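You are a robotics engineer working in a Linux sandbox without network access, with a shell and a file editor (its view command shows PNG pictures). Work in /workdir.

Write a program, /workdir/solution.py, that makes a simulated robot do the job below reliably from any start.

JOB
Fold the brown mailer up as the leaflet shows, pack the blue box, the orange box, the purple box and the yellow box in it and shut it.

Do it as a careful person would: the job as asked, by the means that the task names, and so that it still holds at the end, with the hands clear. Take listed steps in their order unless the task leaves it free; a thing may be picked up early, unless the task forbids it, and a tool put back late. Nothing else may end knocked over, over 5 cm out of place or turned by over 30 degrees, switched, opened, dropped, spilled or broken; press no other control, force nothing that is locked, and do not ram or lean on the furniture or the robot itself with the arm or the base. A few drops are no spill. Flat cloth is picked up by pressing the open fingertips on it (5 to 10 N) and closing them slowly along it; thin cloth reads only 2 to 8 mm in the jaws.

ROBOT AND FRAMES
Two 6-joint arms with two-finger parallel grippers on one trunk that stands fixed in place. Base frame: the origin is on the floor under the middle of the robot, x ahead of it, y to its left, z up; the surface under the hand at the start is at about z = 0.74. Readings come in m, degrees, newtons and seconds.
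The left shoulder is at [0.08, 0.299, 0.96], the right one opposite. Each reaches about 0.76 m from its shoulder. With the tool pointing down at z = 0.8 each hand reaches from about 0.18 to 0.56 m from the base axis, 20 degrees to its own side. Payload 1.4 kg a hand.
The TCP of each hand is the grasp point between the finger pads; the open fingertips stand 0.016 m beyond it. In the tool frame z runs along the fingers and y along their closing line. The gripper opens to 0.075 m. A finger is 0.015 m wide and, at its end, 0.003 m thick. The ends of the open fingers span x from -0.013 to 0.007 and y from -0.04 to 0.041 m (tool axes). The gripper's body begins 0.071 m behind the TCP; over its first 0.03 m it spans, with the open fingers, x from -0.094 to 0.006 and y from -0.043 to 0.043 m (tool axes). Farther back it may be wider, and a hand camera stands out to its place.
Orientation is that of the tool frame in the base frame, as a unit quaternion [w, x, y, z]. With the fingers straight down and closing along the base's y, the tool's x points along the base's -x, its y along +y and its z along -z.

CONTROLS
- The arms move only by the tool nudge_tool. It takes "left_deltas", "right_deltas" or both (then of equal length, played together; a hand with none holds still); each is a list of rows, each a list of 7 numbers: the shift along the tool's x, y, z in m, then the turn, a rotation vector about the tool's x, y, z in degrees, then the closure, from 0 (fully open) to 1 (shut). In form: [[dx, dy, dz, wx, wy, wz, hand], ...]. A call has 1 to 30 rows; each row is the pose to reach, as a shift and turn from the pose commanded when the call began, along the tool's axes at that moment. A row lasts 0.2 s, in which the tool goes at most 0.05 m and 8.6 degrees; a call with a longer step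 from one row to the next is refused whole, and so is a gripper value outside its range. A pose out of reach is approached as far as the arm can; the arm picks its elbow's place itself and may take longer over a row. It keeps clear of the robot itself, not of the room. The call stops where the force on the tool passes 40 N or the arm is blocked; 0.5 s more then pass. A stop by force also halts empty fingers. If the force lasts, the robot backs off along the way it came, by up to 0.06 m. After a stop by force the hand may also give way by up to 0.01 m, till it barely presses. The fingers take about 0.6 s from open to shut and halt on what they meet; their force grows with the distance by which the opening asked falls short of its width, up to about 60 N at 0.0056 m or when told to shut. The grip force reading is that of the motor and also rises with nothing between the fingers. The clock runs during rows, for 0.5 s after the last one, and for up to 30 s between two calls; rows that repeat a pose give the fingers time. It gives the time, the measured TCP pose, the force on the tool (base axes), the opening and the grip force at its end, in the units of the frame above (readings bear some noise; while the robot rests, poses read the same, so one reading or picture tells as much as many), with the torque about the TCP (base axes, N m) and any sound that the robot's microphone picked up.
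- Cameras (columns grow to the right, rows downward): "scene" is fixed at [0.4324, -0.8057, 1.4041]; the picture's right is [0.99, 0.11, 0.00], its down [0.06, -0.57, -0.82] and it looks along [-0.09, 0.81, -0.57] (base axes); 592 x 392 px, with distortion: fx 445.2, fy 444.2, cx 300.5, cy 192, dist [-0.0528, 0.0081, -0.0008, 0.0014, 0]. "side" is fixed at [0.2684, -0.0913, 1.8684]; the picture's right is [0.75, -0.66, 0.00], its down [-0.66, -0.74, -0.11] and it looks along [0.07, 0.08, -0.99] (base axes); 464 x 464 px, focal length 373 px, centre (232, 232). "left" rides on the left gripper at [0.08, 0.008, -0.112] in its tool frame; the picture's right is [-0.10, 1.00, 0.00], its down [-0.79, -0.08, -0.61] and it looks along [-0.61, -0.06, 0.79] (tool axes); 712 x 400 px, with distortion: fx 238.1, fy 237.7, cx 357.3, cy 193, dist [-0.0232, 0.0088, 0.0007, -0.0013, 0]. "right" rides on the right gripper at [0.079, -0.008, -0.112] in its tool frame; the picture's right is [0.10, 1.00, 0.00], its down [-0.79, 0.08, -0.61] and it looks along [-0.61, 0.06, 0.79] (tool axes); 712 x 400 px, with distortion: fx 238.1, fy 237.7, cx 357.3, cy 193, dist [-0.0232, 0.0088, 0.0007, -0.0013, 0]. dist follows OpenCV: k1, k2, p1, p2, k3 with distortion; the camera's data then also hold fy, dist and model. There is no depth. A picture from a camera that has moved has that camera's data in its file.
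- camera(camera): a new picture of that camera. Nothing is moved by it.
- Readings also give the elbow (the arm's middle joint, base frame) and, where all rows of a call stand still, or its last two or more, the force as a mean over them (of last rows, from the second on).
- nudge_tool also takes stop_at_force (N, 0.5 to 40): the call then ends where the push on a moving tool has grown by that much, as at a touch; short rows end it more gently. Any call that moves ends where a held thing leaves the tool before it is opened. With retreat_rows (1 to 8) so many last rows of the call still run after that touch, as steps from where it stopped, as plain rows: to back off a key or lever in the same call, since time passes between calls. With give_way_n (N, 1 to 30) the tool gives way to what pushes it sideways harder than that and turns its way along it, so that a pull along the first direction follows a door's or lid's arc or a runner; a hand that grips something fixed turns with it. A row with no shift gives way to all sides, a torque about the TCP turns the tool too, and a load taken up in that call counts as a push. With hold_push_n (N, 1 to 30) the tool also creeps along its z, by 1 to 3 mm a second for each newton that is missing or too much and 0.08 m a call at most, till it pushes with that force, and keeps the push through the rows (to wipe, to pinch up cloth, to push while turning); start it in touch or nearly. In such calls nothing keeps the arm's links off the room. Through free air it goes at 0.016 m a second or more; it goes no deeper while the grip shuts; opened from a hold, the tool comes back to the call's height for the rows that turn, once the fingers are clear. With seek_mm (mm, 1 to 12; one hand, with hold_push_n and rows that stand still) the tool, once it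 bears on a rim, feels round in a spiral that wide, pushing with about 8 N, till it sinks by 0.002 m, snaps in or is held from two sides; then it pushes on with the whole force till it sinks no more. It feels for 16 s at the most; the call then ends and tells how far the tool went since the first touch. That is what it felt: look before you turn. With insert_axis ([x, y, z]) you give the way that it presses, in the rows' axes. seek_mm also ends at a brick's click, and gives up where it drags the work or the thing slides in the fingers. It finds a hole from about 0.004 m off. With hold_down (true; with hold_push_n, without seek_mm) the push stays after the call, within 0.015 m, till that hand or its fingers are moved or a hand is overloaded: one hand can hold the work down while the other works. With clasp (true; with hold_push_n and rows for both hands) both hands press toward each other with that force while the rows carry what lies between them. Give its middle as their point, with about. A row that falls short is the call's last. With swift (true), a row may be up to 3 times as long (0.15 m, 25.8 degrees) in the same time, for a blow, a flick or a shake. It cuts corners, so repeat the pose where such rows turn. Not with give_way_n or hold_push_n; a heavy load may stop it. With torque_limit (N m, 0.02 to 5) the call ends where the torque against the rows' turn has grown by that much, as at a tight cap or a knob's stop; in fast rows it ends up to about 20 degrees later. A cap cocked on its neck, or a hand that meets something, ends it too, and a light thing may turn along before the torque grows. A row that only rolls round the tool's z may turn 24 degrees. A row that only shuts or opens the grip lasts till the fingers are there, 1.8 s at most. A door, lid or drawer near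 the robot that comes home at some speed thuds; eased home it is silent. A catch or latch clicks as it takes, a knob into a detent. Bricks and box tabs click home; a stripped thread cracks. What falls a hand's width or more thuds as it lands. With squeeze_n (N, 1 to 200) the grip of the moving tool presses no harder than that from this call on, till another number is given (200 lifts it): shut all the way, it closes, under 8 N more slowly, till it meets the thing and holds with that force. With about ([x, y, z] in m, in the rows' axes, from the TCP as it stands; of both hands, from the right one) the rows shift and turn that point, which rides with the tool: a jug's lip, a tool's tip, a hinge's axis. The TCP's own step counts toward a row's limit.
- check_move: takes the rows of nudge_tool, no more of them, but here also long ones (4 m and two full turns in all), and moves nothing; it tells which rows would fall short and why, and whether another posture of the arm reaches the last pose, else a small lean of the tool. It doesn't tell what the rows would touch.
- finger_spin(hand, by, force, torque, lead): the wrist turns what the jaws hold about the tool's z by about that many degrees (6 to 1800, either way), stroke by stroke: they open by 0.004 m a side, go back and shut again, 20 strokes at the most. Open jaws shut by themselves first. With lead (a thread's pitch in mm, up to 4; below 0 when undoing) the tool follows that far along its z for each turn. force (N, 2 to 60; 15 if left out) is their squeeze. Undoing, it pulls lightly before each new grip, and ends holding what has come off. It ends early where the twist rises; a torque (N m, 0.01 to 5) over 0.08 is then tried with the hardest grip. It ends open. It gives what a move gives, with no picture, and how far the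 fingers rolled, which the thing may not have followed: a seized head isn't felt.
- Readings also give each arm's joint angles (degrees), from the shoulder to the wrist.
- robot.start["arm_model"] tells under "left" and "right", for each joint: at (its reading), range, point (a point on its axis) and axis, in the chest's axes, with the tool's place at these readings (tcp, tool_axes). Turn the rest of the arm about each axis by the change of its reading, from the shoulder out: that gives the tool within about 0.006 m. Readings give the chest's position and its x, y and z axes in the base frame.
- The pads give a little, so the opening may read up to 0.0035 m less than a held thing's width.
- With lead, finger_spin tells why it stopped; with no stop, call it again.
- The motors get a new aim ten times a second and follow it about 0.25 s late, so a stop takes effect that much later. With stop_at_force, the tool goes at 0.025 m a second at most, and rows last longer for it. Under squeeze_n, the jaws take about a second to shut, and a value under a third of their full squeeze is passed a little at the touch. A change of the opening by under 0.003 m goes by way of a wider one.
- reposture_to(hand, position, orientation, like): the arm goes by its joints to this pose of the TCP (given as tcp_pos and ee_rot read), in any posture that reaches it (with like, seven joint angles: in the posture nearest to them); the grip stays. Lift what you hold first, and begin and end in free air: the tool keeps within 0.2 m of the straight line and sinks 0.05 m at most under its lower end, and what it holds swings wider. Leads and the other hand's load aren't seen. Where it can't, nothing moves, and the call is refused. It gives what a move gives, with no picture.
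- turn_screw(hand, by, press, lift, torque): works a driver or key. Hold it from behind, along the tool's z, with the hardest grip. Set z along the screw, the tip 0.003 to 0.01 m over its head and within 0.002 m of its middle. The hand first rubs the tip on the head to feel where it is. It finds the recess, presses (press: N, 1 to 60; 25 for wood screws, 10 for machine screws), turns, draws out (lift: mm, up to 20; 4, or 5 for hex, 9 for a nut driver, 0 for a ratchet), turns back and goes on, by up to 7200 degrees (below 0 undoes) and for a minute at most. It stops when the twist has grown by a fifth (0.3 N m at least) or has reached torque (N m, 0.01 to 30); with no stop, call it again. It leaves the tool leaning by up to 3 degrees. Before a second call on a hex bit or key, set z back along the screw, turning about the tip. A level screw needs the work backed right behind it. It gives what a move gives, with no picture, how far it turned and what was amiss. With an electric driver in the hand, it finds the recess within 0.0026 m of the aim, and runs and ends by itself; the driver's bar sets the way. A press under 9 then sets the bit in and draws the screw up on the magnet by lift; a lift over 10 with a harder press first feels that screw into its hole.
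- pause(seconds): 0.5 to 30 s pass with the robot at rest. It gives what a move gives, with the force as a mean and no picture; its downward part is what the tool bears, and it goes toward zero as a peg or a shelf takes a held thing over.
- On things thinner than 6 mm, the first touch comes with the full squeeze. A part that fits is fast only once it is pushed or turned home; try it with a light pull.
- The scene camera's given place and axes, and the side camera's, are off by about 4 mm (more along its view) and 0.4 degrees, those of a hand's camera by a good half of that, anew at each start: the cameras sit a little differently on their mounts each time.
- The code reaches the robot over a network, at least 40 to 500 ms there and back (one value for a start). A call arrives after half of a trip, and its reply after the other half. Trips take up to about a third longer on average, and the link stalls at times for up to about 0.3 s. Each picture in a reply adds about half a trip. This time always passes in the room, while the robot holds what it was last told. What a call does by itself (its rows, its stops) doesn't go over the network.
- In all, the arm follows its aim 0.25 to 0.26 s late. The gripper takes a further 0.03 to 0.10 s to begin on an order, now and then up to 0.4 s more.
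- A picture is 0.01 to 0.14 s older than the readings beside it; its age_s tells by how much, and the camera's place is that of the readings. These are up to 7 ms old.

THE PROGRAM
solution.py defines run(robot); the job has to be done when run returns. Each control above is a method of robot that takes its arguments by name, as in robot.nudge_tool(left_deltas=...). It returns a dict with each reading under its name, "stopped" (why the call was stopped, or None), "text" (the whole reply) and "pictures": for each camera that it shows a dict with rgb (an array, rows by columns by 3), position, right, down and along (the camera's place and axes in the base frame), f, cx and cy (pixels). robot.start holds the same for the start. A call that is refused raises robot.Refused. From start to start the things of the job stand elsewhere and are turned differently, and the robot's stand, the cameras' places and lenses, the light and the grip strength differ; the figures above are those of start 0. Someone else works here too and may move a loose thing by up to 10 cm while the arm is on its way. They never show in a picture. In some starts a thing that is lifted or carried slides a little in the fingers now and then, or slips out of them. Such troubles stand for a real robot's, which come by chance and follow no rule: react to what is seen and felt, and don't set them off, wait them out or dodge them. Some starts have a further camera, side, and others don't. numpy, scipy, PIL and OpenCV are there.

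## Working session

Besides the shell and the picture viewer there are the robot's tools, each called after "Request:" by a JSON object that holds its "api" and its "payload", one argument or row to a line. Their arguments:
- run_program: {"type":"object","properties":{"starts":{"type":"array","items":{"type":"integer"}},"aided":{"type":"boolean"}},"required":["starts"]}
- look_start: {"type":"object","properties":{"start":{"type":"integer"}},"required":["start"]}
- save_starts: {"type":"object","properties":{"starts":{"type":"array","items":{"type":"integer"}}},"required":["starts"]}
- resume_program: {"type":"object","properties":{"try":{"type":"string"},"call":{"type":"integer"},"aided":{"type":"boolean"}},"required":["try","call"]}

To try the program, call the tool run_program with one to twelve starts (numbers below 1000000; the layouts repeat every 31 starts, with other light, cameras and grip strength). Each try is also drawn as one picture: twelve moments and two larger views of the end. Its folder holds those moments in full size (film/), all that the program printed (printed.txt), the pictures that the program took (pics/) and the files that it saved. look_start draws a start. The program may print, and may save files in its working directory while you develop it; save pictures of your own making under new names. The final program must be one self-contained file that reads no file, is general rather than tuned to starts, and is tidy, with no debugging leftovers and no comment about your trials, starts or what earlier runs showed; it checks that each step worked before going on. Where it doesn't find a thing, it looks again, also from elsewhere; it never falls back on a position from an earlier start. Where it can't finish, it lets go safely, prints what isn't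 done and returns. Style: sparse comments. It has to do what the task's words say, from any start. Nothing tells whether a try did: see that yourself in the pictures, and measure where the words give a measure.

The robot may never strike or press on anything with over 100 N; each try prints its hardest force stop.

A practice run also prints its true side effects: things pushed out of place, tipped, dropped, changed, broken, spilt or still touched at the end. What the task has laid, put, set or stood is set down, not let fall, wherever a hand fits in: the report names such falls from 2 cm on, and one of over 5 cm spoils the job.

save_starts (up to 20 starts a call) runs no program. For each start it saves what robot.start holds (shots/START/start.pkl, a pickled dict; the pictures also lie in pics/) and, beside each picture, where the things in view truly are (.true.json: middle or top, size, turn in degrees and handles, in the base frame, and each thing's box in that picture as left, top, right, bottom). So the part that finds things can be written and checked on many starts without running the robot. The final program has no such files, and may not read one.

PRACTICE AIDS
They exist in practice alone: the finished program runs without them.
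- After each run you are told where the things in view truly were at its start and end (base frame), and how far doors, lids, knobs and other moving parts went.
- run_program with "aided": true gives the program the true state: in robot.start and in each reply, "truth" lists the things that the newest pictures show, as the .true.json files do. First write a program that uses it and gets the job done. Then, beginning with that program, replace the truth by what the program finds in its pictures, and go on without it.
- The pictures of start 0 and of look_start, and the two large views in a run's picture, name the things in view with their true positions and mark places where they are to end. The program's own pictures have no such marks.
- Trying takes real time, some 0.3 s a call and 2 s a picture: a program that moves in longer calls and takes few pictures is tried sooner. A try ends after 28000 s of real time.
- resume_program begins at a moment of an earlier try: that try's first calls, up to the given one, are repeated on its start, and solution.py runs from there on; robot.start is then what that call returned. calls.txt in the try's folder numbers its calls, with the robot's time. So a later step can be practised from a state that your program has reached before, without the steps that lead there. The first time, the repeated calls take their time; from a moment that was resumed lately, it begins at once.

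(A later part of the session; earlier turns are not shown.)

Request:
{"api": "run_program", "payload": {
  "starts": [111,118,119,120,122,124,125,126,127,128,129,130]
}}

```text
start 111: the program ran to its end; ended at 1381 s after 671 calls; force stops 0; side effects: none; picture: runs/114_start111/film.png
truly, at the start (base frame, m): brown mailer middle [0.335, -0.109, 0.741], turned -73.0 degrees; blue box middle [0.214, 0.312, 0.757], turned 15.0 degrees; brown mailer inside top [0.339, -0.108, 0.743], turned -73.0 degrees; orange box middle [0.344, 0.295, 0.754], turned -106.0 degrees; purple box middle [0.267, -0.334, 0.754], turned 67.0 degrees; yellow box middle [0.34, -0.386, 0.751], turned 147.0 degrees; brown mailer left inner wall middle [0.279, 0.075, 0.741], turned to 0.0 degrees (shut 90.0, open 0.0); brown mailer right outer wall middle [0.373, -0.235, 0.741], turned to -0.0 degrees (shut 90.0, open 0.0); brown mailer left wall top middle [0.288, 0.046, 0.741], turned to 0.0 degrees (shut 90.0, open 0.0); brown mailer right front ear middle [0.292, -0.253, 0.741], turned to -0.0 degrees (shut 90.0, open 0.0); brown mailer left back ear middle [0.378, 0.034, 0.741], turned to 0.0 degrees (shut 90.0, open 0.0); brown mailer right wall top middle [0.382, -0.264, 0.741], turned to 0.0 degrees (shut 90.0, open 0.0); brown mailer left outer wall middle [0.297, 0.016, 0.741], turned to -0.0 degrees (shut 90.0, open 0.0); brown mailer right inner wall middle [0.39, -0.293, 0.741], turned to 0.0 degrees (shut 90.0, open 0.0); brown mailer front wall middle [0.255, -0.134, 0.741], turned to 0.0 degrees (shut 90.0, open 0.0); brown mailer right back ear middle [0.45, -0.205, 0.741], turned to 0.0 degrees (shut 90.0, open 0.0)
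truly, at the end (base frame, m): brown mailer middle [0.416, 0.0, 0.741], turned -90.0 degrees; blue box middle [0.396, 0.033, 0.76], turned -90.0 degrees; brown mailer inside top [0.42, 0.0, 0.743], turned -90.0 degrees; orange box middle [0.442, 0.04, 0.757], turned -90.0 degrees; purple box middle [0.443, -0.036, 0.757], turned -91.0 degrees; yellow box middle [0.397, -0.052, 0.754], turned -90.0 degrees; brown mailer right wall top middle [0.416, -0.1, 0.796], turned to 92.9 degrees (shut 90.0, open 0.0); brown mailer left wall top middle [0.415, 0.101, 0.796], turned to 93.0 degrees (shut 90.0, open 0.0); brown mailer right outer wall middle [0.416, -0.103, 0.769], turned to 89.5 degrees (shut 90.0, open 0.0); brown mailer left outer wall middle [0.415, 0.104, 0.769], turned to 89.5 degrees (shut 90.0, open 0.0); brown mailer right lid wing middle [0.416, -0.091, 0.774], turned to 90.7 degrees (shut 90.0, open 0.0); brown mailer right inner wall middle [0.416, -0.096, 0.769], turned to 86.3 degrees (shut 90.0, open 0.0); brown mailer left lid wing middle [0.415, 0.093, 0.774], turned to 88.9 degrees (shut 90.0, open 0.0); brown mailer left inner wall middle [0.415, 0.097, 0.769], turned to 86.2 degrees (shut 90.0, open 0.0); brown mailer lid middle [0.416, 0.0, 0.794], turned to 91.0 degrees (shut 90.0, open 0.0); brown mailer front wall middle [0.359, 0.0, 0.769], turned to 89.0 degrees (shut 90.0, open 0.0)
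truly, parts that move: brown mailer left inner wall turns from 90 (shut) to 0 (open) degrees: 0 at the start, -2.8 to 106 on the way, 86.2 at the end; brown mailer right outer wall turns from 90 (shut) to 0 (open) degrees: -0 at the start, -0.1 to 90.5 on the way, 89.5 at the end; brown mailer left wall top turns from 90 (shut) to 0 (open) degrees: 0 at the start, 0 to 99.4 on the way, 93 at the end; brown mailer right front ear turns from 90 (shut) to 0 (open) degrees: -0 at the start, -78.9 to 150.6 on the way, 89.5 at the end; brown mailer left back ear turns from 90 (shut) to 0 (open) degrees: 0 at the start, -78.8 to 151.7 on the way, 89.5 at the end; brown mailer right wall top turns from 90 (shut) to 0 (open) degrees: 0 at the start, 0 to 102.6 on the way, 92.9 at the end; brown mailer left outer wall turns from 90 (shut) to 0 (open) degrees: -0 at the start, -1.3 to 90.4 on the way, 89.5 at the end; brown mailer right inner wall turns from 90 (shut) to 0 (open) degrees: 0 at the start, -3.2 to 108.4 on the way, 86.3 at the end

start 118: the program ran to its end; ended at 1383 s after 626 calls; force stops 1, the hardest at 40 N; side effects: none; picture: runs/114_start118/film.png
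truly, at the start (base frame, m): brown mailer middle [0.392, 0.004, 0.741], turned -82.0 degrees; blue box middle [0.586, 0.296, 0.757], turned 94.0 degrees; brown mailer inside top [0.396, 0.004, 0.743], turned -82.0 degrees; orange box middle [0.395, 0.273, 0.754], turned 25.0 degrees; purple box middle [0.413, -0.335, 0.754], turned 159.0 degrees; yellow box middle [0.602, -0.182, 0.751], turned -147.0 degrees; brown mailer right front ear middle [0.327, -0.131, 0.741], turned to -0.0 degrees (shut 90.0, open 0.0); brown mailer right wall top middle [0.414, -0.157, 0.741], turned to 0.0 degrees (shut 90.0, open 0.0); brown mailer right inner wall middle [0.418, -0.187, 0.741], turned to 0.0 degrees (shut 90.0, open 0.0); brown mailer right outer wall middle [0.41, -0.126, 0.741], turned to -0.0 degrees (shut 90.0, open 0.0); brown mailer right back ear middle [0.491, -0.109, 0.741], turned to 0.0 degrees (shut 90.0, open 0.0); brown mailer front wall middle [0.309, -0.007, 0.741], turned to 0.0 degrees (shut 90.0, open 0.0); brown mailer back wall middle [0.475, 0.015, 0.741], turned to -0.0 degrees (shut 90.0, open 0.0); brown mailer right lid wing middle [0.573, -0.085, 0.741], turned to 0.0 degrees (shut 90.0, open 0.0); brown mailer lid middle [0.557, 0.026, 0.741], turned to -0.0 degrees (shut 90.0, open 0.0); brown mailer left front ear middle [0.293, 0.116, 0.741], turned to -0.0 degrees (shut 90.0, open 0.0)
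truly, at the end (base frame, m): brown mailer middle [0.401, -0.001, 0.741], turned -90.0 degrees; blue box middle [0.381, 0.033, 0.76], turned 91.0 degrees; brown mailer inside top [0.405, -0.001, 0.743], turned -90.0 degrees; orange box middle [0.424, 0.039, 0.757], turned -88.0 degrees; purple box middle [0.424, -0.04, 0.757], turned -91.0 degrees; yellow box middle [0.382, -0.052, 0.754], turned -89.0 degrees; brown mailer right wall top middle [0.401, -0.101, 0.796], turned to 92.6 degrees (shut 90.0, open 0.0); brown mailer left wall top middle [0.4, 0.099, 0.796], turned to 92.9 degrees (shut 90.0, open 0.0); brown mailer right outer wall middle [0.401, -0.104, 0.769], turned to 89.5 degrees (shut 90.0, open 0.0); brown mailer left outer wall middle [0.4, 0.103, 0.769], turned to 89.5 degrees (shut 90.0, open 0.0); brown mailer right lid wing middle [0.401, -0.093, 0.774], turned to 89.4 degrees (shut 90.0, open 0.0); brown mailer right inner wall middle [0.401, -0.097, 0.769], turned to 86.7 degrees (shut 90.0, open 0.0); brown mailer left lid wing middle [0.4, 0.091, 0.774], turned to 89.0 degrees (shut 90.0, open 0.0); brown mailer left inner wall middle [0.4, 0.095, 0.769], turned to 86.4 degrees (shut 90.0, open 0.0); brown mailer lid middle [0.401, -0.001, 0.794], turned to 91.0 degrees (shut 90.0, open 0.0); brown mailer front wall middle [0.344, -0.001, 0.769], turned to 89.0 degrees (shut 90.0, open 0.0)
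truly, parts that move: brown mailer right front ear turns from 90 (shut) to 0 (open) degrees: -0 at the start, -78.8 to 147.7 on the way, 89.5 at the end; brown mailer right wall top turns from 90 (shut) to 0 (open) degrees: 0 at the start, 0 to 104 on the way, 92.6 at the end; brown mailer right inner wall turns from 90 (shut) to 0 (open) degrees: 0 at the start, -4.9 to 106.6 on the way, 86.7 at the end; brown mailer right outer wall turns from 90 (shut) to 0 (open) degrees: -0 at the start, -3.1 to 90.5 on the way, 89.5 at the end; brown mailer right back ear turns from 90 (shut) to 0 (open) degrees: 0 at the start, -78.8 to 146.7 on the way, 89.5 at the end; brown mailer front wall turns from 90 (shut) to 0 (open) degrees: 0 at the start, 0 to 161.6 on the way, 89 at the end; brown mailer back wall turns from 90 (shut) to 0 (open) degrees: -0 at the start, -0 to 162.7 on the way, 91.4 at the end; brown mailer right lid wing turns from 90 (shut) to 0 (open) degrees: 0 at the start, -0.3 to 163.9 on the way, 89.4 at the end

start 119: the program ran to its end; ended at 1329 s after 653 calls; force stops 0; side effects: none; picture: runs/114_start119/film.png
truly, at the start (base frame, m): brown mailer middle [0.441, -0.153, 0.741], turned -30.0 degrees; blue box middle [0.472, 0.197, 0.757], turned 60.0 degrees; brown mailer inside top [0.443, -0.15, 0.743], turned -30.0 degrees; orange box middle [0.626, 0.141, 0.754], turned -135.0 degrees; purple box middle [0.344, -0.312, 0.754], turned 113.0 degrees; yellow box middle [0.539, -0.414, 0.751], turned 24.0 degrees; brown mailer left front ear middle [0.292, -0.163, 0.741], turned to -0.0 degrees (shut 90.0, open 0.0); brown mailer front wall middle [0.4, -0.226, 0.741], turned to 0.0 degrees (shut 90.0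, open 0.0); brown mailer left outer wall middle [0.327, -0.088, 0.741], turned to -0.0 degrees (shut 90.0, open 0.0); brown mailer left wall top middle [0.3, -0.073, 0.741], turned to 0.0 degrees (shut 90.0, open 0.0); brown mailer left inner wall middle [0.274, -0.058, 0.741], turned to 0.0 degrees (shut 90.0, open 0.0); brown mailer right front ear middle [0.509, -0.287, 0.741], turned to -0.0 degrees (shut 90.0, open 0.0); brown mailer left back ear middle [0.374, -0.019, 0.741], turned to 0.0 degrees (shut 90.0, open 0.0); brown mailer back wall middle [0.483, -0.08, 0.741], turned to -0.0 degrees (shut 90.0, open 0.0); brown mailer right outer wall middle [0.555, -0.218, 0.741], turned to -0.0 degrees (shut 90.0, open 0.0); brown mailer right wall top middle [0.582, -0.233, 0.741], turned to 0.0 degrees (shut 90.0, open 0.0)
truly, at the end (base frame, m): brown mailer middle [0.405, 0.002, 0.741], turned -90.0 degrees; blue box middle [0.386, 0.032, 0.76], turned 90.0 degrees; brown mailer inside top [0.409, 0.002, 0.743], turned -90.0 degrees; orange box middle [0.427, 0.036, 0.757], turned -89.0 degrees; purple box middle [0.435, -0.036, 0.757], turned 90.0 degrees; brown mailer right wall top middle [0.405, -0.098, 0.796], turned to 93.4 degrees (shut 90.0, open 0.0); brown mailer left wall top middle [0.405, 0.102, 0.796], turned to 91.5 degrees (shut 90.0, open 0.0); brown mailer right outer wall middle [0.405, -0.101, 0.769], turned to 89.5 degrees (shut 90.0, open 0.0); brown mailer left outer wall middle [0.405, 0.106, 0.769], turned to 89.5 degrees (shut 90.0, open 0.0); brown mailer right lid wing middle [0.405, -0.09, 0.774], turned to 89.0 degrees (shut 90.0, open 0.0); brown mailer right inner wall middle [0.405, -0.094, 0.769], turned to 85.8 degrees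 (shut 90.0, open 0.0); brown mailer left lid wing middle [0.405, 0.094, 0.774], turned to 89.5 degrees (shut 90.0, open 0.0); brown mailer left inner wall middle [0.405, 0.099, 0.769], turned to 87.8 degrees (shut 90.0, open 0.0); brown mailer lid middle [0.405, 0.002, 0.794], turned to 90.9 degrees (shut 90.0, open 0.0); brown mailer front wall middle [0.348, 0.002, 0.769], turned to 88.7 degrees (shut 90.0, open 0.0); brown mailer tuck flap middle [0.351, 0.002, 0.768], turned to 88.6 degrees (shut 90.0, open 0.0)
truly, parts that move: brown mailer left front ear turns from 90 (shut) to 0 (open) degrees: -0 at the start, -78.9 to 156.3 on the way, 89.5 at the end; brown mailer front wall turns from 90 (shut) to 0 (open) degrees: 0 at the start, 0 to 161.5 on the way, 88.7 at the end; brown mailer left outer wall turns from 90 (shut) to 0 (open) degrees: -0 at the start, -0.1 to 90.5 on the way, 89.5 at the end; brown mailer left wall top turns from 90 (shut) to 0 (open) degrees: 0 at the start, 0 to 100.6 on the way, 91.5 at the end; brown mailer left inner wall turns from 90 (shut) to 0 (open) degrees: 0 at the start, -2.7 to 111.9 on the way, 87.8 at the end; brown mailer right front ear turns from 90 (shut) to 0 (open) degrees: -0 at the start, -78.9 to 145.8 on the way, 89.5 at the end; brown mailer left back ear turns from 90 (shut) to 0 (open) degrees: 0 at the start, -78.8 to 146.8 on the way, 89.5 at the end; brown mailer back wall turns from 90 (shut) to 0 (open) degrees: -0 at the start, -0 to 162.5 on the way, 91.4 at the end

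start 120: the program ran to its end; ended at 1457 s after 661 calls; force stops 0; side effects: none; picture: runs/114_start120/film.png
truly, at the start (base frame, m): brown mailer middle [0.418, 0.102, 0.741], turned -89.0 degrees; blue box middle [0.583, 0.314, 0.757], turned 171.0 degrees; brown mailer inside top [0.422, 0.102, 0.743], turned -89.0 degrees; orange box middle [0.402, 0.42, 0.754], turned -93.0 degrees; purple box middle [0.579, -0.159, 0.754], turned -143.0 degrees; yellow box middle [0.417, -0.221, 0.751], turned -18.0 degrees; brown mailer right front ear middle [0.337, -0.024, 0.741], turned to -0.0 degrees (shut 90.0, open 0.0); brown mailer right inner wall middle [0.42, -0.09, 0.741], turned to 0.0 degrees (shut 90.0, open 0.0); brown mailer right wall top middle [0.42, -0.06, 0.741], turned to 0.0 degrees (shut 90.0, open 0.0); brown mailer right outer wall middle [0.42, -0.029, 0.741], turned to -0.0 degrees (shut 90.0, open 0.0); brown mailer right back ear middle [0.502, -0.022, 0.741], turned to 0.0 degrees (shut 90.0, open 0.0); brown mailer front wall middle [0.334, 0.101, 0.741], turned to 0.0 degrees (shut 90.0, open 0.0); brown mailer left front ear middle [0.334, 0.226, 0.741], turned to -0.0 degrees (shut 90.0, open 0.0); brown mailer left outer wall middle [0.417, 0.233, 0.741], turned to -0.0 degrees (shut 90.0, open 0.0); brown mailer left wall top middle [0.416, 0.264, 0.741], turned to 0.0 degrees (shut 90.0, open 0.0); brown mailer back wall middle [0.502, 0.103, 0.741], turned to -0.0 degrees (shut 90.0, open 0.0)
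truly, at the end (base frame, m): brown mailer middle [0.399, 0.001, 0.741], turned -89.0 degrees; blue box middle [0.381, 0.033, 0.76], turned 91.0 degrees; brown mailer inside top [0.403, 0.002, 0.743], turned -89.0 degrees; orange box middle [0.422, 0.04, 0.757], turned -89.0 degrees; purple box middle [0.426, -0.035, 0.757], turned -87.0 degrees; brown mailer right wall top middle [0.401, -0.099, 0.796], turned to 91.8 degrees (shut 90.0, open 0.0); brown mailer left wall top middle [0.398, 0.102, 0.796], turned to 92.2 degrees (shut 90.0, open 0.0); brown mailer right outer wall middle [0.401, -0.102, 0.769], turned to 89.5 degrees (shut 90.0, open 0.0); brown mailer right lid wing middle [0.401, -0.091, 0.774], turned to 88.9 degrees (shut 90.0, open 0.0); brown mailer right inner wall middle [0.401, -0.095, 0.769], turned to 87.4 degrees (shut 90.0, open 0.0); brown mailer left outer wall middle [0.398, 0.105, 0.769], turned to 89.5 degrees (shut 90.0, open 0.0); brown mailer left lid wing middle [0.398, 0.094, 0.774], turned to 89.6 degrees (shut 90.0, open 0.0); brown mailer left inner wall middle [0.398, 0.098, 0.769], turned to 87.1 degrees (shut 90.0, open 0.0); brown mailer lid middle [0.4, 0.001, 0.794], turned to 91.0 degrees (shut 90.0, open 0.0); brown mailer front wall middle [0.342, 0.001, 0.769], turned to 89.0 degrees (shut 90.0, open 0.0); brown mailer tuck flap middle [0.345, 0.001, 0.768], turned to 88.6 degrees (shut 90.0, open 0.0)
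truly, parts that move: brown mailer right front ear turns from 90 (shut) to 0 (open) degrees: -0 at the start, -78.9 to 146.3 on the way, 89.5 at the end; brown mailer right inner wall turns from 90 (shut) to 0 (open) degrees: 0 at the start, -3.4 to 111 on the way, 87.4 at the end; brown mailer right wall top turns from 90 (shut) to 0 (open) degrees: 0 at the start, -0.1 to 104 on the way, 91.8 at the end; brown mailer right outer wall turns from 90 (shut) to 0 (open) degrees: -0 at the start, -2.1 to 90.4 on the way, 89.5 at the end; brown mailer right back ear turns from 90 (shut) to 0 (open) degrees: 0 at the start, -78.8 to 147.8 on the way, 89.5 at the end; brown mailer front wall turns from 90 (shut) to 0 (open) degrees: 0 at the start, 0 to 161.6 on the way, 89 at the end; brown mailer left front ear turns from 90 (shut) to 0 (open) degrees: -0 at the start, -78.9 to 155.3 on the way, 89.5 at the end; brown mailer left outer wall turns from 90 (shut) to 0 (open) degrees: -0 at the start, -0.1 to 90.5 on the way, 89.5 at the end

start 122: the program ran to its end; ended at 1300 s after 634 calls; force stops 0; side effects: none; picture: runs/114_start122/film.png
truly, at the start (base frame, m): brown mailer middle [0.444, 0.013, 0.741], turned -62.0 degrees; blue box middle [0.429, 0.294, 0.757], turned 45.0 degrees; brown mailer inside top [0.447, 0.015, 0.743], turned -62.0 degrees; orange box middle [0.57, 0.333, 0.754], turned 86.0 degrees; purple box middle [0.457, -0.353, 0.754], turned 55.0 degrees; yellow box middle [0.531, -0.267, 0.751], turned -31.0 degrees; brown mailer right front ear middle [0.428, -0.136, 0.741], turned to -0.0 degrees (shut 90.0, open 0.0); brown mailer front wall middle [0.369, -0.026, 0.741], turned to 0.0 degrees (shut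 90.0, open 0.0); brown mailer right outer wall middle [0.504, -0.103, 0.741], turned to -0.0 degrees (shut 90.0, open 0.0); brown mailer left front ear middle [0.313, 0.085, 0.741], turned to -0.0 degrees (shut 90.0, open 0.0); brown mailer right wall top middle [0.519, -0.13, 0.741], turned to 0.0 degrees (shut 90.0, open 0.0); brown mailer right inner wall middle [0.533, -0.157, 0.741], turned to 0.0 degrees (shut 90.0, open 0.0); brown mailer left inner wall middle [0.355, 0.183, 0.741], turned to 0.0 degrees (shut 90.0, open 0.0); brown mailer left outer wall middle [0.383, 0.129, 0.741], turned to -0.0 degrees (shut 90.0, open 0.0); brown mailer right back ear middle [0.575, -0.059, 0.741], turned to 0.0 degrees (shut 90.0, open 0.0); brown mailer back wall middle [0.518, 0.052, 0.741], turned to -0.0 degrees (shut 90.0, open 0.0)
truly, at the end (base frame, m): brown mailer middle [0.402, -0.003, 0.741], turned -92.0 degrees; blue box middle [0.388, 0.028, 0.76], turned 88.0 degrees; brown mailer inside top [0.406, -0.003, 0.743], turned -92.0 degrees; orange box middle [0.437, 0.035, 0.757], turned 91.0 degrees; purple box middle [0.423, -0.044, 0.757], turned 88.0 degrees; brown mailer left wall top middle [0.405, 0.098, 0.796], turned to 92.3 degrees (shut 90.0, open 0.0); brown mailer right wall top middle [0.399, -0.103, 0.796], turned to 92.4 degrees (shut 90.0, open 0.0); brown mailer left outer wall middle [0.405, 0.101, 0.769], turned to 89.5 degrees (shut 90.0, open 0.0); brown mailer right outer wall middle [0.399, -0.106, 0.769], turned to 89.5 degrees (shut 90.0, open 0.0); brown mailer left lid wing middle [0.404, 0.09, 0.774], turned to 88.9 degrees (shut 90.0, open 0.0); brown mailer left inner wall middle [0.405, 0.094, 0.769], turned to 87.0 degrees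 (shut 90.0, open 0.0); brown mailer right lid wing middle [0.4, -0.094, 0.774], turned to 90.8 degrees (shut 90.0, open 0.0); brown mailer right inner wall middle [0.4, -0.099, 0.769], turned to 86.9 degrees (shut 90.0, open 0.0); brown mailer lid middle [0.402, -0.003, 0.794], turned to 91.0 degrees (shut 90.0, open 0.0); brown mailer front wall middle [0.345, -0.001, 0.769], turned to 89.0 degrees (shut 90.0, open 0.0); brown mailer tuck flap middle [0.348, -0.001, 0.768], turned to 88.6 degrees (shut 90.0, open 0.0)
truly, parts that move: brown mailer right front ear turns from 90 (shut) to 0 (open) degrees: -0 at the start, -78.9 to 152.6 on the way, 89.5 at the end; brown mailer front wall turns from 90 (shut) to 0 (open) degrees: 0 at the start, 0 to 161.4 on the way, 89 at the end; brown mailer right outer wall turns from 90 (shut) to 0 (open) degrees: -0 at the start, -0.1 to 90.4 on the way, 89.5 at the end; brown mailer left front ear turns from 90 (shut) to 0 (open) degrees: -0 at the start, -78.9 to 148.1 on the way, 89.5 at the end; brown mailer right wall top turns from 90 (shut) to 0 (open) degrees: 0 at the start, 0 to 101.2 on the way, 92.4 at the end; brown mailer right inner wall turns from 90 (shut) to 0 (open) degrees: 0 at the start, -2.9 to 109.1 on the way, 86.9 at the end; brown mailer left inner wall turns from 90 (shut) to 0 (open) degrees: 0 at the start, -5.7 to 111.1 on the way, 87 at the end; brown mailer left outer wall turns from 90 (shut) to 0 (open) degrees: -0 at the start, -0.1 to 90.4 on the way, 89.5 at the end

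start 124: the program ran to its end; ended at 1312 s after 631 calls; force stops 0; side effects: none; picture: runs/114_start124/film.png
truly, at the start (base frame, m): brown mailer middle [0.367, 0.074, 0.741], turned -57.0 degrees; blue box middle [0.437, 0.413, 0.757], turned -144.0 degrees; brown mailer inside top [0.37, 0.076, 0.743], turned -57.0 degrees; orange box middle [0.533, 0.366, 0.754], turned -100.0 degrees; purple box middle [0.547, -0.188, 0.754], turned 52.0 degrees; yellow box middle [0.363, -0.308, 0.751], turned 104.0 degrees; brown mailer front wall middle [0.296, 0.029, 0.741], turned to 0.0 degrees (shut 90.0, open 0.0); brown mailer right front ear middle [0.365, -0.076, 0.741], turned to -0.0 degrees (shut 90.0, open 0.0); brown mailer right outer wall middle [0.438, -0.036, 0.741], turned to -0.0 degrees (shut 90.0, open 0.0); brown mailer right wall top middle [0.455, -0.062, 0.741], turned to 0.0 degrees (shut 90.0, open 0.0); brown mailer left front ear middle [0.23, 0.134, 0.741], turned to -0.0 degrees (shut 90.0, open 0.0); brown mailer right inner wall middle [0.471, -0.088, 0.741], turned to 0.0 degrees (shut 90.0, open 0.0); brown mailer left outer wall middle [0.296, 0.184, 0.741], turned to -0.0 degrees (shut 90.0, open 0.0); brown mailer right back ear middle [0.504, 0.014, 0.741], turned to 0.0 degrees (shut 90.0, open 0.0); brown mailer back wall middle [0.438, 0.12, 0.741], turned to -0.0 degrees (shut 90.0, open 0.0); brown mailer left wall top middle [0.279, 0.21, 0.741], turned to 0.0 degrees (shut 90.0, open 0.0)
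truly, at the end (base frame, m): brown mailer middle [0.407, -0.002, 0.741], turned -89.0 degrees; blue box middle [0.389, 0.029, 0.76], turned 90.0 degrees; brown mailer inside top [0.411, -0.002, 0.743], turned -89.0 degrees; orange box middle [0.433, 0.035, 0.757], turned -89.0 degrees; purple box middle [0.435, -0.038, 0.757], turned 90.0 degrees; brown mailer right wall top middle [0.409, -0.102, 0.796], turned to 93.1 degrees (shut 90.0, open 0.0); brown mailer left wall top middle [0.406, 0.098, 0.796], turned to 91.7 degrees (shut 90.0, open 0.0); brown mailer right outer wall middle [0.409, -0.106, 0.769], turned to 89.5 degrees (shut 90.0, open 0.0); brown mailer left outer wall middle [0.405, 0.101, 0.769], turned to 89.5 degrees (shut 90.0, open 0.0); brown mailer left lid wing middle [0.406, 0.09, 0.774], turned to 88.9 degrees (shut 90.0, open 0.0); brown mailer right lid wing middle [0.409, -0.094, 0.774], turned to 90.6 degrees (shut 90.0, open 0.0); brown mailer right inner wall middle [0.409, -0.098, 0.769], turned to 86.2 degrees (shut 90.0, open 0.0); brown mailer left inner wall middle [0.406, 0.094, 0.769], turned to 87.6 degrees (shut 90.0, open 0.0); brown mailer lid middle [0.408, -0.002, 0.794], turned to 91.0 degrees (shut 90.0, open 0.0); brown mailer front wall middle [0.35, -0.003, 0.769], turned to 89.0 degrees (shut 90.0, open 0.0); brown mailer tuck flap middle [0.353, -0.003, 0.768], turned to 88.6 degrees (shut 90.0, open 0.0)
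truly, parts that move: brown mailer front wall turns from 90 (shut) to 0 (open) degrees: 0 at the start, 0 to 161.5 on the way, 89 at the end; brown mailer right front ear turns from 90 (shut) to 0 (open) degrees: -0 at the start, -78.8 to 150.5 on the way, 89.5 at the end; brown mailer right outer wall turns from 90 (shut) to 0 (open) degrees: -0 at the start, -0.1 to 90.4 on the way, 89.5 at the end; brown mailer right wall top turns from 90 (shut) to 0 (open) degrees: 0 at the start, 0 to 98.9 on the way, 93.1 at the end; brown mailer left front ear turns from 90 (shut) to 0 (open) degrees: -0 at the start, -78.8 to 153.9 on the way, 89.5 at the end; brown mailer right inner wall turns from 90 (shut) to 0 (open) degrees: 0 at the start, -3.2 to 111 on the way, 86.2 at the end; brown mailer left outer wall turns from 90 (shut) to 0 (open) degrees: -0 at the start, -0.1 to 90.4 on the way, 89.5 at the end; brown mailer right back ear turns from 90 (shut) to 0 (open) degrees: 0 at the start, -78.8 to 150.4 on the way, 89.5 at the end

start 125: the program ran to its end; ended at 1371 s after 662 calls; force stops 0; side effects: none; picture: runs/114_start125/film.png
truly, at the start (base frame, m): brown mailer middle [0.363, -0.055, 0.741], turned -78.0 degrees; blue box middle [0.485, 0.222, 0.757], turned 90.0 degrees; brown mailer inside top [0.367, -0.054, 0.743], turned -78.0 degrees; orange box middle [0.466, 0.354, 0.754], turned -106.0 degrees; purple box middle [0.545, -0.231, 0.754], turned -30.0 degrees; yellow box middle [0.418, -0.349, 0.751], turned 141.0 degrees; brown mailer right outer wall middle [0.39, -0.183, 0.741], turned to -0.0 degrees (shut 90.0, open 0.0); brown mailer right wall top middle [0.397, -0.213, 0.741], turned to 0.0 degrees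 (shut 90.0, open 0.0); brown mailer right inner wall middle [0.403, -0.243, 0.741], turned to 0.0 degrees (shut 90.0, open 0.0); brown mailer right front ear middle [0.308, -0.194, 0.741], turned to -0.0 degrees (shut 90.0, open 0.0); brown mailer right back ear middle [0.47, -0.16, 0.741], turned to 0.0 degrees (shut 90.0, open 0.0); brown mailer left inner wall middle [0.324, 0.133, 0.741], turned to 0.0 degrees (shut 90.0, open 0.0); brown mailer left wall top middle [0.33, 0.104, 0.741], turned to 0.0 degrees (shut 90.0, open 0.0); brown mailer left outer wall middle [0.336, 0.074, 0.741], turned to -0.0 degrees (shut 90.0, open 0.0); brown mailer front wall middle [0.281, -0.072, 0.741], turned to 0.0 degrees (shut 90.0, open 0.0); brown mailer left front ear middle [0.257, 0.05, 0.741], turned to -0.0 degrees (shut 90.0, open 0.0)
truly, at the end (base frame, m): brown mailer middle [0.406, -0.002, 0.741], turned -91.0 degrees; blue box middle [0.386, 0.031, 0.76], turned 89.0 degrees; brown mailer inside top [0.41, -0.002, 0.743], turned -91.0 degrees; orange box middle [0.431, 0.037, 0.757], turned -89.0 degrees; purple box middle [0.429, -0.043, 0.757], turned 89.0 degrees; yellow box middle [0.386, -0.054, 0.754], turned -91.0 degrees; brown mailer right wall top middle [0.404, -0.102, 0.796], turned to 94.3 degrees (shut 90.0, open 0.0); brown mailer left wall top middle [0.408, 0.098, 0.796], turned to 92.9 degrees (shut 90.0, open 0.0); brown mailer right outer wall middle [0.404, -0.106, 0.769], turned to 89.5 degrees (shut 90.0, open 0.0); brown mailer right lid wing middle [0.404, -0.095, 0.774], turned to 88.8 degrees (shut 90.0, open 0.0); brown mailer left outer wall middle [0.408, 0.101, 0.769], turned to 89.5 degrees (shut 90.0, open 0.0); brown mailer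 right inner wall middle [0.404, -0.099, 0.769], turned to 85.0 degrees (shut 90.0, open 0.0); brown mailer left lid wing middle [0.408, 0.09, 0.774], turned to 89.1 degrees (shut 90.0, open 0.0); brown mailer left inner wall middle [0.408, 0.094, 0.769], turned to 86.4 degrees (shut 90.0, open 0.0); brown mailer lid middle [0.406, -0.002, 0.794], turned to 91.0 degrees (shut 90.0, open 0.0); brown mailer front wall middle [0.349, -0.001, 0.769], turned to 89.0 degrees (shut 90.0, open 0.0)
truly, parts that move: brown mailer right outer wall turns from 90 (shut) to 0 (open) degrees: -0 at the start, -0.1 to 90.4 on the way, 89.5 at the end; brown mailer right wall top turns from 90 (shut) to 0 (open) degrees: 0 at the start, 0 to 103.3 on the way, 94.3 at the end; brown mailer right inner wall turns from 90 (shut) to 0 (open) degrees: 0 at the start, -3.5 to 110.4 on the way, 85 at the end; brown mailer right front ear turns from 90 (shut) to 0 (open) degrees: -0 at the start, -78.9 to 150.7 on the way, 89.5 at the end; brown mailer right back ear turns from 90 (shut) to 0 (open) degrees: 0 at the start, -78.8 to 149.9 on the way, 89.5 at the end; brown mailer left inner wall turns from 90 (shut) to 0 (open) degrees: 0 at the start, -5.6 to 109.1 on the way, 86.4 at the end; brown mailer left wall top turns from 90 (shut) to 0 (open) degrees: 0 at the start, 0 to 105.1 on the way, 92.9 at the end; brown mailer left outer wall turns from 90 (shut) to 0 (open) degrees: -0 at the start, -0.1 to 90.4 on the way, 89.5 at the end

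start 126: the program ran to its end; ended at 1269 s after 644 calls; force stops 0; side effects: none; picture: runs/114_start126/film.png
truly, at the start (base frame, m): brown mailer middle [0.44, 0.054, 0.741], turned -103.0 degrees; blue box middle [0.383, 0.377, 0.757], turned -138.0 degrees; brown mailer inside top [0.444, 0.053, 0.743], turned -103.0 degrees; orange box middle [0.609, 0.283, 0.754], turned 18.0 degrees; purple box middle [0.306, -0.275, 0.754], turned 67.0 degrees; yellow box middle [0.458, -0.296, 0.751], turned -3.0 degrees; brown mailer left front ear middle [0.387, 0.193, 0.741], turned to -0.0 degrees (shut 90.0, open 0.0); brown mailer front wall middle [0.359, 0.072, 0.741], turned to 0.0 degrees (shut 90.0, open 0.0); brown mailer left outer wall middle [0.469, 0.182, 0.741], turned to -0.0 degrees (shut 90.0, open 0.0); brown mailer left wall top middle [0.476, 0.212, 0.741], turned to 0.0 degrees (shut 90.0, open 0.0); brown mailer left inner wall middle [0.482, 0.241, 0.741], turned to 0.0 degrees (shut 90.0, open 0.0); brown mailer right front ear middle [0.333, -0.05, 0.741], turned to -0.0 degrees (shut 90.0, open 0.0); brown mailer left back ear middle [0.548, 0.157, 0.741], turned to 0.0 degrees (shut 90.0, open 0.0); brown mailer right wall top middle [0.405, -0.104, 0.741], turned to 0.0 degrees (shut 90.0, open 0.0); brown mailer right outer wall middle [0.412, -0.074, 0.741], turned to -0.0 degrees (shut 90.0, open 0.0); brown mailer right inner wall middle [0.399, -0.134, 0.741], turned to 0.0 degrees (shut 90.0, open 0.0)
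truly, at the end (base frame, m): brown mailer middle [0.406, 0.002, 0.741], turned -91.0 degrees; blue box middle [0.387, 0.034, 0.76], turned 88.0 degrees; brown mailer inside top [0.41, 0.002, 0.743], turned -91.0 degrees; orange box middle [0.431, 0.037, 0.757], turned -89.0 degrees; purple box middle [0.432, -0.036, 0.757], turned 87.0 degrees; brown mailer right wall top middle [0.404, -0.098, 0.796], turned to 93.5 degrees (shut 90.0, open 0.0); brown mailer left wall top middle [0.409, 0.102, 0.796], turned to 92.1 degrees (shut 90.0, open 0.0); brown mailer right outer wall middle [0.404, -0.102, 0.769], turned to 89.5 degrees (shut 90.0, open 0.0); brown mailer right lid wing middle [0.404, -0.09, 0.774], turned to 88.9 degrees (shut 90.0, open 0.0); brown mailer left outer wall middle [0.409, 0.106, 0.769], turned to 89.5 degrees (shut 90.0, open 0.0); brown mailer right inner wall middle [0.404, -0.094, 0.769], turned to 85.8 degrees (shut 90.0, open 0.0); brown mailer left lid wing middle [0.409, 0.094, 0.774], turned to 88.9 degrees (shut 90.0, open 0.0); brown mailer left inner wall middle [0.409, 0.098, 0.769], turned to 87.1 degrees (shut 90.0, open 0.0); brown mailer lid middle [0.407, 0.002, 0.794], turned to 91.0 degrees (shut 90.0, open 0.0); brown mailer front wall middle [0.349, 0.003, 0.769], turned to 89.0 degrees (shut 90.0, open 0.0); brown mailer tuck flap middle [0.353, 0.003, 0.768], turned to 88.6 degrees (shut 90.0, open 0.0)
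truly, parts that move: brown mailer left front ear turns from 90 (shut) to 0 (open) degrees: -0 at the start, -78.8 to 147.1 on the way, 89.5 at the end; brown mailer front wall turns from 90 (shut) to 0 (open) degrees: 0 at the start, 0 to 161.5 on the way, 89 at the end; brown mailer left outer wall turns from 90 (shut) to 0 (open) degrees: -0 at the start, -0.2 to 90.4 on the way, 89.5 at the end; brown mailer left wall top turns from 90 (shut) to 0 (open) degrees: 0 at the start, 0 to 101.3 on the way, 92.1 at the end; brown mailer left inner wall turns from 90 (shut) to 0 (open) degrees: 0 at the start, -3.2 to 111.5 on the way, 87.1 at the end; brown mailer right front ear turns from 90 (shut) to 0 (open) degrees: -0 at the start, -78.8 to 152.6 on the way, 89.5 at the end; brown mailer left back ear turns from 90 (shut) to 0 (open) degrees: 0 at the start, -78.8 to 149.6 on the way, 89.5 at the end; brown mailer right wall top turns from 90 (shut) to 0 (open) degrees: 0 at the start, 0 to 101.2 on the way, 93.5 at the end

start 127: the program ran to its end; ended at 1374 s after 672 calls; force stops 0; side effects: none; picture: runs/114_start127/film.png
truly, at the start (base frame, m): brown mailer middle [0.37, -0.067, 0.741], turned -55.0 degrees; blue box middle [0.466, 0.239, 0.757], turned 107.0 degrees; brown mailer inside top [0.373, -0.065, 0.743], turned -55.0 degrees; orange box middle [0.303, 0.238, 0.754], turned 122.0 degrees; purple box middle [0.27, -0.422, 0.754], turned -116.0 degrees; yellow box middle [0.513, -0.409, 0.751], turned 100.0 degrees; brown mailer left outer wall middle [0.295, 0.041, 0.741], turned to -0.0 degrees (shut 90.0, open 0.0); brown mailer left wall top middle [0.278, 0.066, 0.741], turned to 0.0 degrees (shut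 90.0, open 0.0); brown mailer left front ear middle [0.231, -0.011, 0.741], turned to -0.0 degrees (shut 90.0, open 0.0); brown mailer left inner wall middle [0.261, 0.091, 0.741], turned to 0.0 degrees (shut 90.0, open 0.0); brown mailer left back ear middle [0.367, 0.083, 0.741], turned to 0.0 degrees (shut 90.0, open 0.0); brown mailer front wall middle [0.301, -0.114, 0.741], turned to 0.0 degrees (shut 90.0, open 0.0); brown mailer back wall middle [0.439, -0.019, 0.741], turned to -0.0 degrees (shut 90.0, open 0.0); brown mailer left lid wing middle [0.444, 0.121, 0.741], turned to 0.0 degrees (shut 90.0, open 0.0); brown mailer right front ear middle [0.373, -0.216, 0.741], turned to -0.0 degrees (shut 90.0, open 0.0); brown mailer right outer wall middle [0.444, -0.175, 0.741], turned to -0.0 degrees (shut 90.0, open 0.0)
truly, at the end (base frame, m): brown mailer middle [0.398, 0.002, 0.741], turned -92.0 degrees; blue box middle [0.376, 0.032, 0.76], turned 87.0 degrees; brown mailer inside top [0.402, 0.002, 0.743], turned -92.0 degrees; orange box middle [0.422, 0.033, 0.757], turned 89.0 degrees; purple box middle [0.424, -0.037, 0.757], turned -93.0 degrees; brown mailer right wall top middle [0.393, -0.098, 0.796], turned to 92.5 degrees (shut 90.0, open 0.0); brown mailer left wall top middle [0.402, 0.102, 0.796], turned to 92.5 degrees (shut 90.0, open 0.0); brown mailer right outer wall middle [0.393, -0.101, 0.769], turned to 89.5 degrees (shut 90.0, open 0.0); brown mailer left outer wall middle [0.402, 0.105, 0.769], turned to 89.5 degrees (shut 90.0, open 0.0); brown mailer right lid wing middle [0.394, -0.09, 0.774], turned to 89.5 degrees (shut 90.0, open 0.0); brown mailer right inner wall middle [0.394, -0.094, 0.769], turned to 86.7 degrees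 (shut 90.0, open 0.0); brown mailer left lid wing middle [0.401, 0.094, 0.774], turned to 88.9 degrees (shut 90.0, open 0.0); brown mailer left inner wall middle [0.401, 0.098, 0.769], turned to 86.8 degrees (shut 90.0, open 0.0); brown mailer lid middle [0.398, 0.002, 0.794], turned to 91.0 degrees (shut 90.0, open 0.0); brown mailer front wall middle [0.341, 0.004, 0.769], turned to 89.0 degrees (shut 90.0, open 0.0); brown mailer tuck flap middle [0.344, 0.004, 0.768], turned to 88.6 degrees (shut 90.0, open 0.0)
truly, parts that move: brown mailer left outer wall turns from 90 (shut) to 0 (open) degrees: -0 at the start, -4.8 to 90.4 on the way, 89.5 at the end; brown mailer left wall top turns from 90 (shut) to 0 (open) degrees: 0 at the start, 0 to 99.2 on the way, 92.5 at the end; brown mailer left front ear turns from 90 (shut) to 0 (open) degrees: -0 at the start, -78.9 to 154 on the way, 89.5 at the end; brown mailer left inner wall turns from 90 (shut) to 0 (open) degrees: 0 at the start, -1.9 to 106.4 on the way, 86.8 at the end; brown mailer left back ear turns from 90 (shut) to 0 (open) degrees: 0 at the start, -78.8 to 147.4 on the way, 89.4 at the end; brown mailer front wall turns from 90 (shut) to 0 (open) degrees: 0 at the start, 0 to 161.6 on the way, 89 at the end; brown mailer back wall turns from 90 (shut) to 0 (open) degrees: -0 at the start, -0 to 162.7 on the way, 91.4 at the end; brown mailer left lid wing turns from 90 (shut) to 0 (open) degrees: 0 at the start, -0.1 to 164.3 on the way, 88.9 at the end

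start 128: the program ran to its end; ended at 1348 s after 652 calls; force stops 0; side effects: none; picture: runs/114_start128/film.png
truly, at the start (base frame, m): brown mailer middle [0.295, -0.005, 0.741], turned -83.0 degrees; blue box middle [0.448, 0.279, 0.757], turned -79.0 degrees; brown mailer inside top [0.299, -0.004, 0.743], turned -83.0 degrees; orange box middle [0.321, 0.304, 0.754], turned 77.0 degrees; purple box middle [0.204, -0.248, 0.754], turned 33.0 degrees; yellow box middle [0.406, -0.206, 0.751], turned 57.0 degrees; brown mailer left back ear middle [0.361, 0.129, 0.741], turned to 0.0 degrees (shut 90.0, open 0.0); brown mailer left inner wall middle [0.27, 0.186, 0.741], turned to 0.0 degrees (shut 90.0, open 0.0); brown mailer left wall top middle [0.274, 0.156, 0.741], turned to 0.0 degrees (shut 90.0, open 0.0); brown mailer left outer wall middle [0.278, 0.125, 0.741], turned to -0.0 degrees (shut 90.0, open 0.0); brown mailer left lid wing middle [0.447, 0.128, 0.741], turned to 0.0 degrees (shut 90.0, open 0.0); brown mailer left front ear middle [0.197, 0.108, 0.741], turned to -0.0 degrees (shut 90.0, open 0.0); brown mailer right front ear middle [0.229, -0.139, 0.741], turned to -0.0 degrees (shut 90.0, open 0.0); brown mailer right outer wall middle [0.312, -0.135, 0.741], turned to -0.0 degrees (shut 90.0, open 0.0); brown mailer back wall middle [0.378, 0.006, 0.741], turned to -0.0 degrees (shut 90.0, open 0.0); brown mailer right wall top middle [0.316, -0.165, 0.741], turned to 0.0 degrees (shut 90.0, open 0.0)
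truly, at the end (base frame, m): brown mailer middle [0.414, -0.001, 0.741], turned -90.0 degrees; blue box middle [0.393, 0.031, 0.76], turned -90.0 degrees; brown mailer inside top [0.418, -0.001, 0.743], turned -90.0 degrees; orange box middle [0.438, 0.04, 0.757], turned 91.0 degrees; purple box middle [0.437, -0.04, 0.757], turned 89.0 degrees; brown mailer right wall top middle [0.414, -0.101, 0.796], turned to 92.8 degrees (shut 90.0, open 0.0); brown mailer left wall top middle [0.414, 0.099, 0.796], turned to 92.2 degrees (shut 90.0, open 0.0); brown mailer right outer wall middle [0.414, -0.104, 0.769], turned to 89.5 degrees (shut 90.0, open 0.0); brown mailer left outer wall middle [0.414, 0.103, 0.769], turned to 89.5 degrees (shut 90.0, open 0.0); brown mailer right lid wing middle [0.414, -0.093, 0.774], turned to 88.9 degrees (shut 90.0, open 0.0); brown mailer right inner wall middle [0.414, -0.097, 0.769], turned to 86.5 degrees (shut 90.0, open 0.0); brown mailer left lid wing middle [0.413, 0.091, 0.774], turned to 88.9 degrees (shut 90.0, open 0.0); brown mailer left inner wall middle [0.414, 0.095, 0.769], turned to 87.0 degrees (shut 90.0, open 0.0); brown mailer lid middle [0.414, -0.001, 0.794], turned to 91.0 degrees (shut 90.0, open 0.0); brown mailer front wall middle [0.357, -0.001, 0.769], turned to 89.0 degrees (shut 90.0, open 0.0); brown mailer tuck flap middle [0.36, -0.001, 0.768], turned to 88.6 degrees (shut 90.0, open 0.0)
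truly, parts that move: brown mailer left back ear turns from 90 (shut) to 0 (open) degrees: 0 at the start, -78.8 to 150.5 on the way, 89.5 at the end; brown mailer left inner wall turns from 90 (shut) to 0 (open) degrees: 0 at the start, -3.1 to 111.3 on the way, 87 at the end; brown mailer left wall top turns from 90 (shut) to 0 (open) degrees: 0 at the start, 0 to 98.2 on the way, 92.2 at the end; brown mailer left outer wall turns from 90 (shut) to 0 (open) degrees: -0 at the start, -0.3 to 90.5 on the way, 89.5 at the end; brown mailer left lid wing turns from 90 (shut) to 0 (open) degrees: 0 at the start, 0 to 164.4 on the way, 88.9 at the end; brown mailer left front ear turns from 90 (shut) to 0 (open) degrees: -0 at the start, -78.9 to 151.7 on the way, 89.5 at the end; brown mailer right front ear turns from 90 (shut) to 0 (open) degrees: -0 at the start, -78.9 to 149.5 on the way, 89.5 at the end; brown mailer right outer wall turns from 90 (shut) to 0 (open) degrees: -0 at the start, -1.9 to 90.4 on the way, 89.5 at the end

start 129: the program ran to its end; ended at 1305 s after 630 calls; force stops 0; side effects: none; picture: runs/114_start129/film.png
truly, at the start (base frame, m): brown mailer middle [0.328, 0.032, 0.741], turned -102.0 degrees; blue box middle [0.43, 0.297, 0.757], turned -4.0 degrees; brown mailer inside top [0.332, 0.031, 0.743], turned -102.0 degrees; orange box middle [0.603, 0.184, 0.754], turned -43.0 degrees; purple box middle [0.421, -0.238, 0.754], turned 96.0 degrees; yellow box middle [0.333, -0.266, 0.751], turned -62.0 degrees; brown mailer right wall top middle [0.293, -0.126, 0.741], turned to 0.0 degrees (shut 90.0, open 0.0); brown mailer right outer wall middle [0.3, -0.096, 0.741], turned to -0.0 degrees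 (shut 90.0, open 0.0); brown mailer left wall top middle [0.363, 0.19, 0.741], turned to 0.0 degrees (shut 90.0, open 0.0); brown mailer left inner wall middle [0.37, 0.219, 0.741], turned to 0.0 degrees (shut 90.0, open 0.0); brown mailer left outer wall middle [0.356, 0.16, 0.741], turned to -0.0 degrees (shut 90.0, open 0.0); brown mailer right inner wall middle [0.287, -0.156, 0.741], turned to 0.0 degrees (shut 90.0, open 0.0); brown mailer right back ear middle [0.382, -0.108, 0.741], turned to 0.0 degrees (shut 90.0, open 0.0); brown mailer left front ear middle [0.274, 0.171, 0.741], turned to -0.0 degrees (shut 90.0, open 0.0); brown mailer right front ear middle [0.221, -0.072, 0.741], turned to -0.0 degrees (shut 90.0, open 0.0); brown mailer left back ear middle [0.436, 0.136, 0.741], turned to 0.0 degrees (shut 90.0, open 0.0)
truly, at the end (base frame, m): brown mailer middle [0.409, 0.001, 0.741], turned -91.0 degrees; blue box middle [0.392, 0.03, 0.76], turned -91.0 degrees; brown mailer inside top [0.413, 0.0, 0.743], turned -91.0 degrees; orange box middle [0.435, 0.038, 0.757], turned -89.0 degrees; purple box middle [0.433, -0.038, 0.757], turned 88.0 degrees; yellow box middle [0.391, -0.056, 0.754], turned -92.0 degrees; brown mailer left wall top middle [0.411, 0.101, 0.796], turned to 92.8 degrees (shut 90.0, open 0.0); brown mailer right wall top middle [0.408, -0.1, 0.796], turned to 92.8 degrees (shut 90.0, open 0.0); brown mailer left outer wall middle [0.411, 0.104, 0.769], turned to 89.5 degrees (shut 90.0, open 0.0); brown mailer right outer wall middle [0.408, -0.103, 0.769], turned to 89.5 degrees (shut 90.0, open 0.0); brown mailer left lid wing middle [0.411, 0.093, 0.774], turned to 88.9 degrees (shut 90.0, open 0.0); brown mailer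 left inner wall middle [0.411, 0.097, 0.769], turned to 86.4 degrees (shut 90.0, open 0.0); brown mailer right lid wing middle [0.408, -0.092, 0.774], turned to 88.8 degrees (shut 90.0, open 0.0); brown mailer right inner wall middle [0.408, -0.096, 0.769], turned to 86.4 degrees (shut 90.0, open 0.0); brown mailer lid middle [0.41, 0.001, 0.794], turned to 91.0 degrees (shut 90.0, open 0.0); brown mailer front wall middle [0.352, 0.001, 0.769], turned to 89.0 degrees (shut 90.0, open 0.0)
truly, parts that move: brown mailer right wall top turns from 90 (shut) to 0 (open) degrees: 0 at the start, 0 to 103.4 on the way, 92.8 at the end; brown mailer right outer wall turns from 90 (shut) to 0 (open) degrees: -0 at the start, -0.1 to 90.4 on the way, 89.5 at the end; brown mailer left wall top turns from 90 (shut) to 0 (open) degrees: 0 at the start, 0 to 100.9 on the way, 92.8 at the end; brown mailer left inner wall turns from 90 (shut) to 0 (open) degrees: 0 at the start, -3.2 to 110.2 on the way, 86.4 at the end; brown mailer left outer wall turns from 90 (shut) to 0 (open) degrees: -0 at the start, -0.1 to 90.4 on the way, 89.5 at the end; brown mailer right inner wall turns from 90 (shut) to 0 (open) degrees: 0 at the start, -4.2 to 111 on the way, 86.4 at the end; brown mailer right back ear turns from 90 (shut) to 0 (open) degrees: 0 at the start, -78.8 to 149.7 on the way, 89.5 at the end; brown mailer left front ear turns from 90 (shut) to 0 (open) degrees: -0 at the start, -78.9 to 149.8 on the way, 89.5 at the end

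start 130: the program ran to its end; ended at 1372 s after 629 calls; force stops 0; side effects: none; picture: runs/114_start130/film.png
truly, at the start (base frame, m): brown mailer middle [0.38, 0.057, 0.741], turned -78.0 degrees; blue box middle [0.453, 0.329, 0.757], turned 51.0 degrees; brown mailer inside top [0.384, 0.058, 0.743], turned -78.0 degrees; orange box middle [0.591, 0.3, 0.754], turned 28.0 degrees; purple box middle [0.433, -0.343, 0.754], turned 9.0 degrees; yellow box middle [0.514, -0.324, 0.751], turned 166.0 degrees; brown mailer left front ear middle [0.274, 0.163, 0.741], turned to -0.0 degrees (shut 90.0, open 0.0); brown mailer left outer wall middle [0.353, 0.186, 0.741], turned to -0.0 degrees (shut 90.0, open 0.0); brown mailer front wall middle [0.298, 0.04, 0.741], turned to 0.0 degrees (shut 90.0, open 0.0); brown mailer left wall top middle [0.347, 0.216, 0.741], turned to 0.0 degrees (shut 90.0, open 0.0); brown mailer left inner wall middle [0.341, 0.246, 0.741], turned to 0.0 degrees (shut 90.0, open 0.0); brown mailer right front ear middle [0.325, -0.082, 0.741], turned to -0.0 degrees (shut 90.0, open 0.0); brown mailer left back ear middle [0.436, 0.196, 0.741], turned to 0.0 degrees (shut 90.0, open 0.0); brown mailer back wall middle [0.463, 0.075, 0.741], turned to -0.0 degrees (shut 90.0, open 0.0); brown mailer right inner wall middle [0.42, -0.131, 0.741], turned to 0.0 degrees (shut 90.0, open 0.0); brown mailer right wall top middle [0.413, -0.101, 0.741], turned to 0.0 degrees (shut 90.0, open 0.0)
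truly, at the end (base frame, m): brown mailer middle [0.408, 0.0, 0.741], turned -90.0 degrees; blue box middle [0.39, 0.031, 0.76], turned 90.0 degrees; brown mailer inside top [0.412, 0.0, 0.743], turned -90.0 degrees; orange box middle [0.435, 0.039, 0.757], turned -89.0 degrees; purple box middle [0.439, -0.041, 0.757], turned 90.0 degrees; brown mailer right wall top middle [0.408, -0.1, 0.796], turned to 92.8 degrees (shut 90.0, open 0.0); brown mailer left wall top middle [0.408, 0.1, 0.796], turned to 92.8 degrees (shut 90.0, open 0.0); brown mailer right outer wall middle [0.408, -0.104, 0.769], turned to 89.5 degrees (shut 90.0, open 0.0); brown mailer left outer wall middle [0.408, 0.103, 0.769], turned to 89.5 degrees (shut 90.0, open 0.0); brown mailer right lid wing middle [0.408, -0.093, 0.774], turned to 88.9 degrees (shut 90.0, open 0.0); brown mailer right inner wall middle [0.408, -0.097, 0.769], turned to 86.4 degrees (shut 90.0, open 0.0); brown mailer left lid wing middle [0.408, 0.092, 0.774], turned to 89.2 degrees (shut 90.0, open 0.0); brown mailer left inner wall middle [0.408, 0.096, 0.769], turned to 86.4 degrees (shut 90.0, open 0.0); brown mailer lid middle [0.408, 0.0, 0.794], turned to 91.0 degrees (shut 90.0, open 0.0); brown mailer front wall middle [0.351, 0.0, 0.769], turned to 89.0 degrees (shut 90.0, open 0.0); brown mailer tuck flap middle [0.354, 0.0, 0.768], turned to 88.6 degrees (shut 90.0, open 0.0)
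truly, parts that move: brown mailer left front ear turns from 90 (shut) to 0 (open) degrees: -0 at the start, -78.9 to 153.9 on the way, 89.5 at the end; brown mailer left outer wall turns from 90 (shut) to 0 (open) degrees: -0 at the start, -0.1 to 90.4 on the way, 89.5 at the end; brown mailer front wall turns from 90 (shut) to 0 (open) degrees: 0 at the start, 0 to 161.5 on the way, 89 at the end; brown mailer left wall top turns from 90 (shut) to 0 (open) degrees: 0 at the start, 0 to 101.3 on the way, 92.8 at the end; brown mailer left inner wall turns from 90 (shut) to 0 (open) degrees: 0 at the start, -3.4 to 111.6 on the way, 86.4 at the end; brown mailer right front ear turns from 90 (shut) to 0 (open) degrees: -0 at the start, -78.9 to 146.2 on the way, 89.5 at the end; brown mailer left back ear turns from 90 (shut) to 0 (open) degrees: 0 at the start, -78.8 to 150.5 on the way, 89.5 at the end; brown mailer back wall turns from 90 (shut) to 0 (open) degrees: -0 at the start, -0 to 162.6 on the way, 91.4 at the end
```

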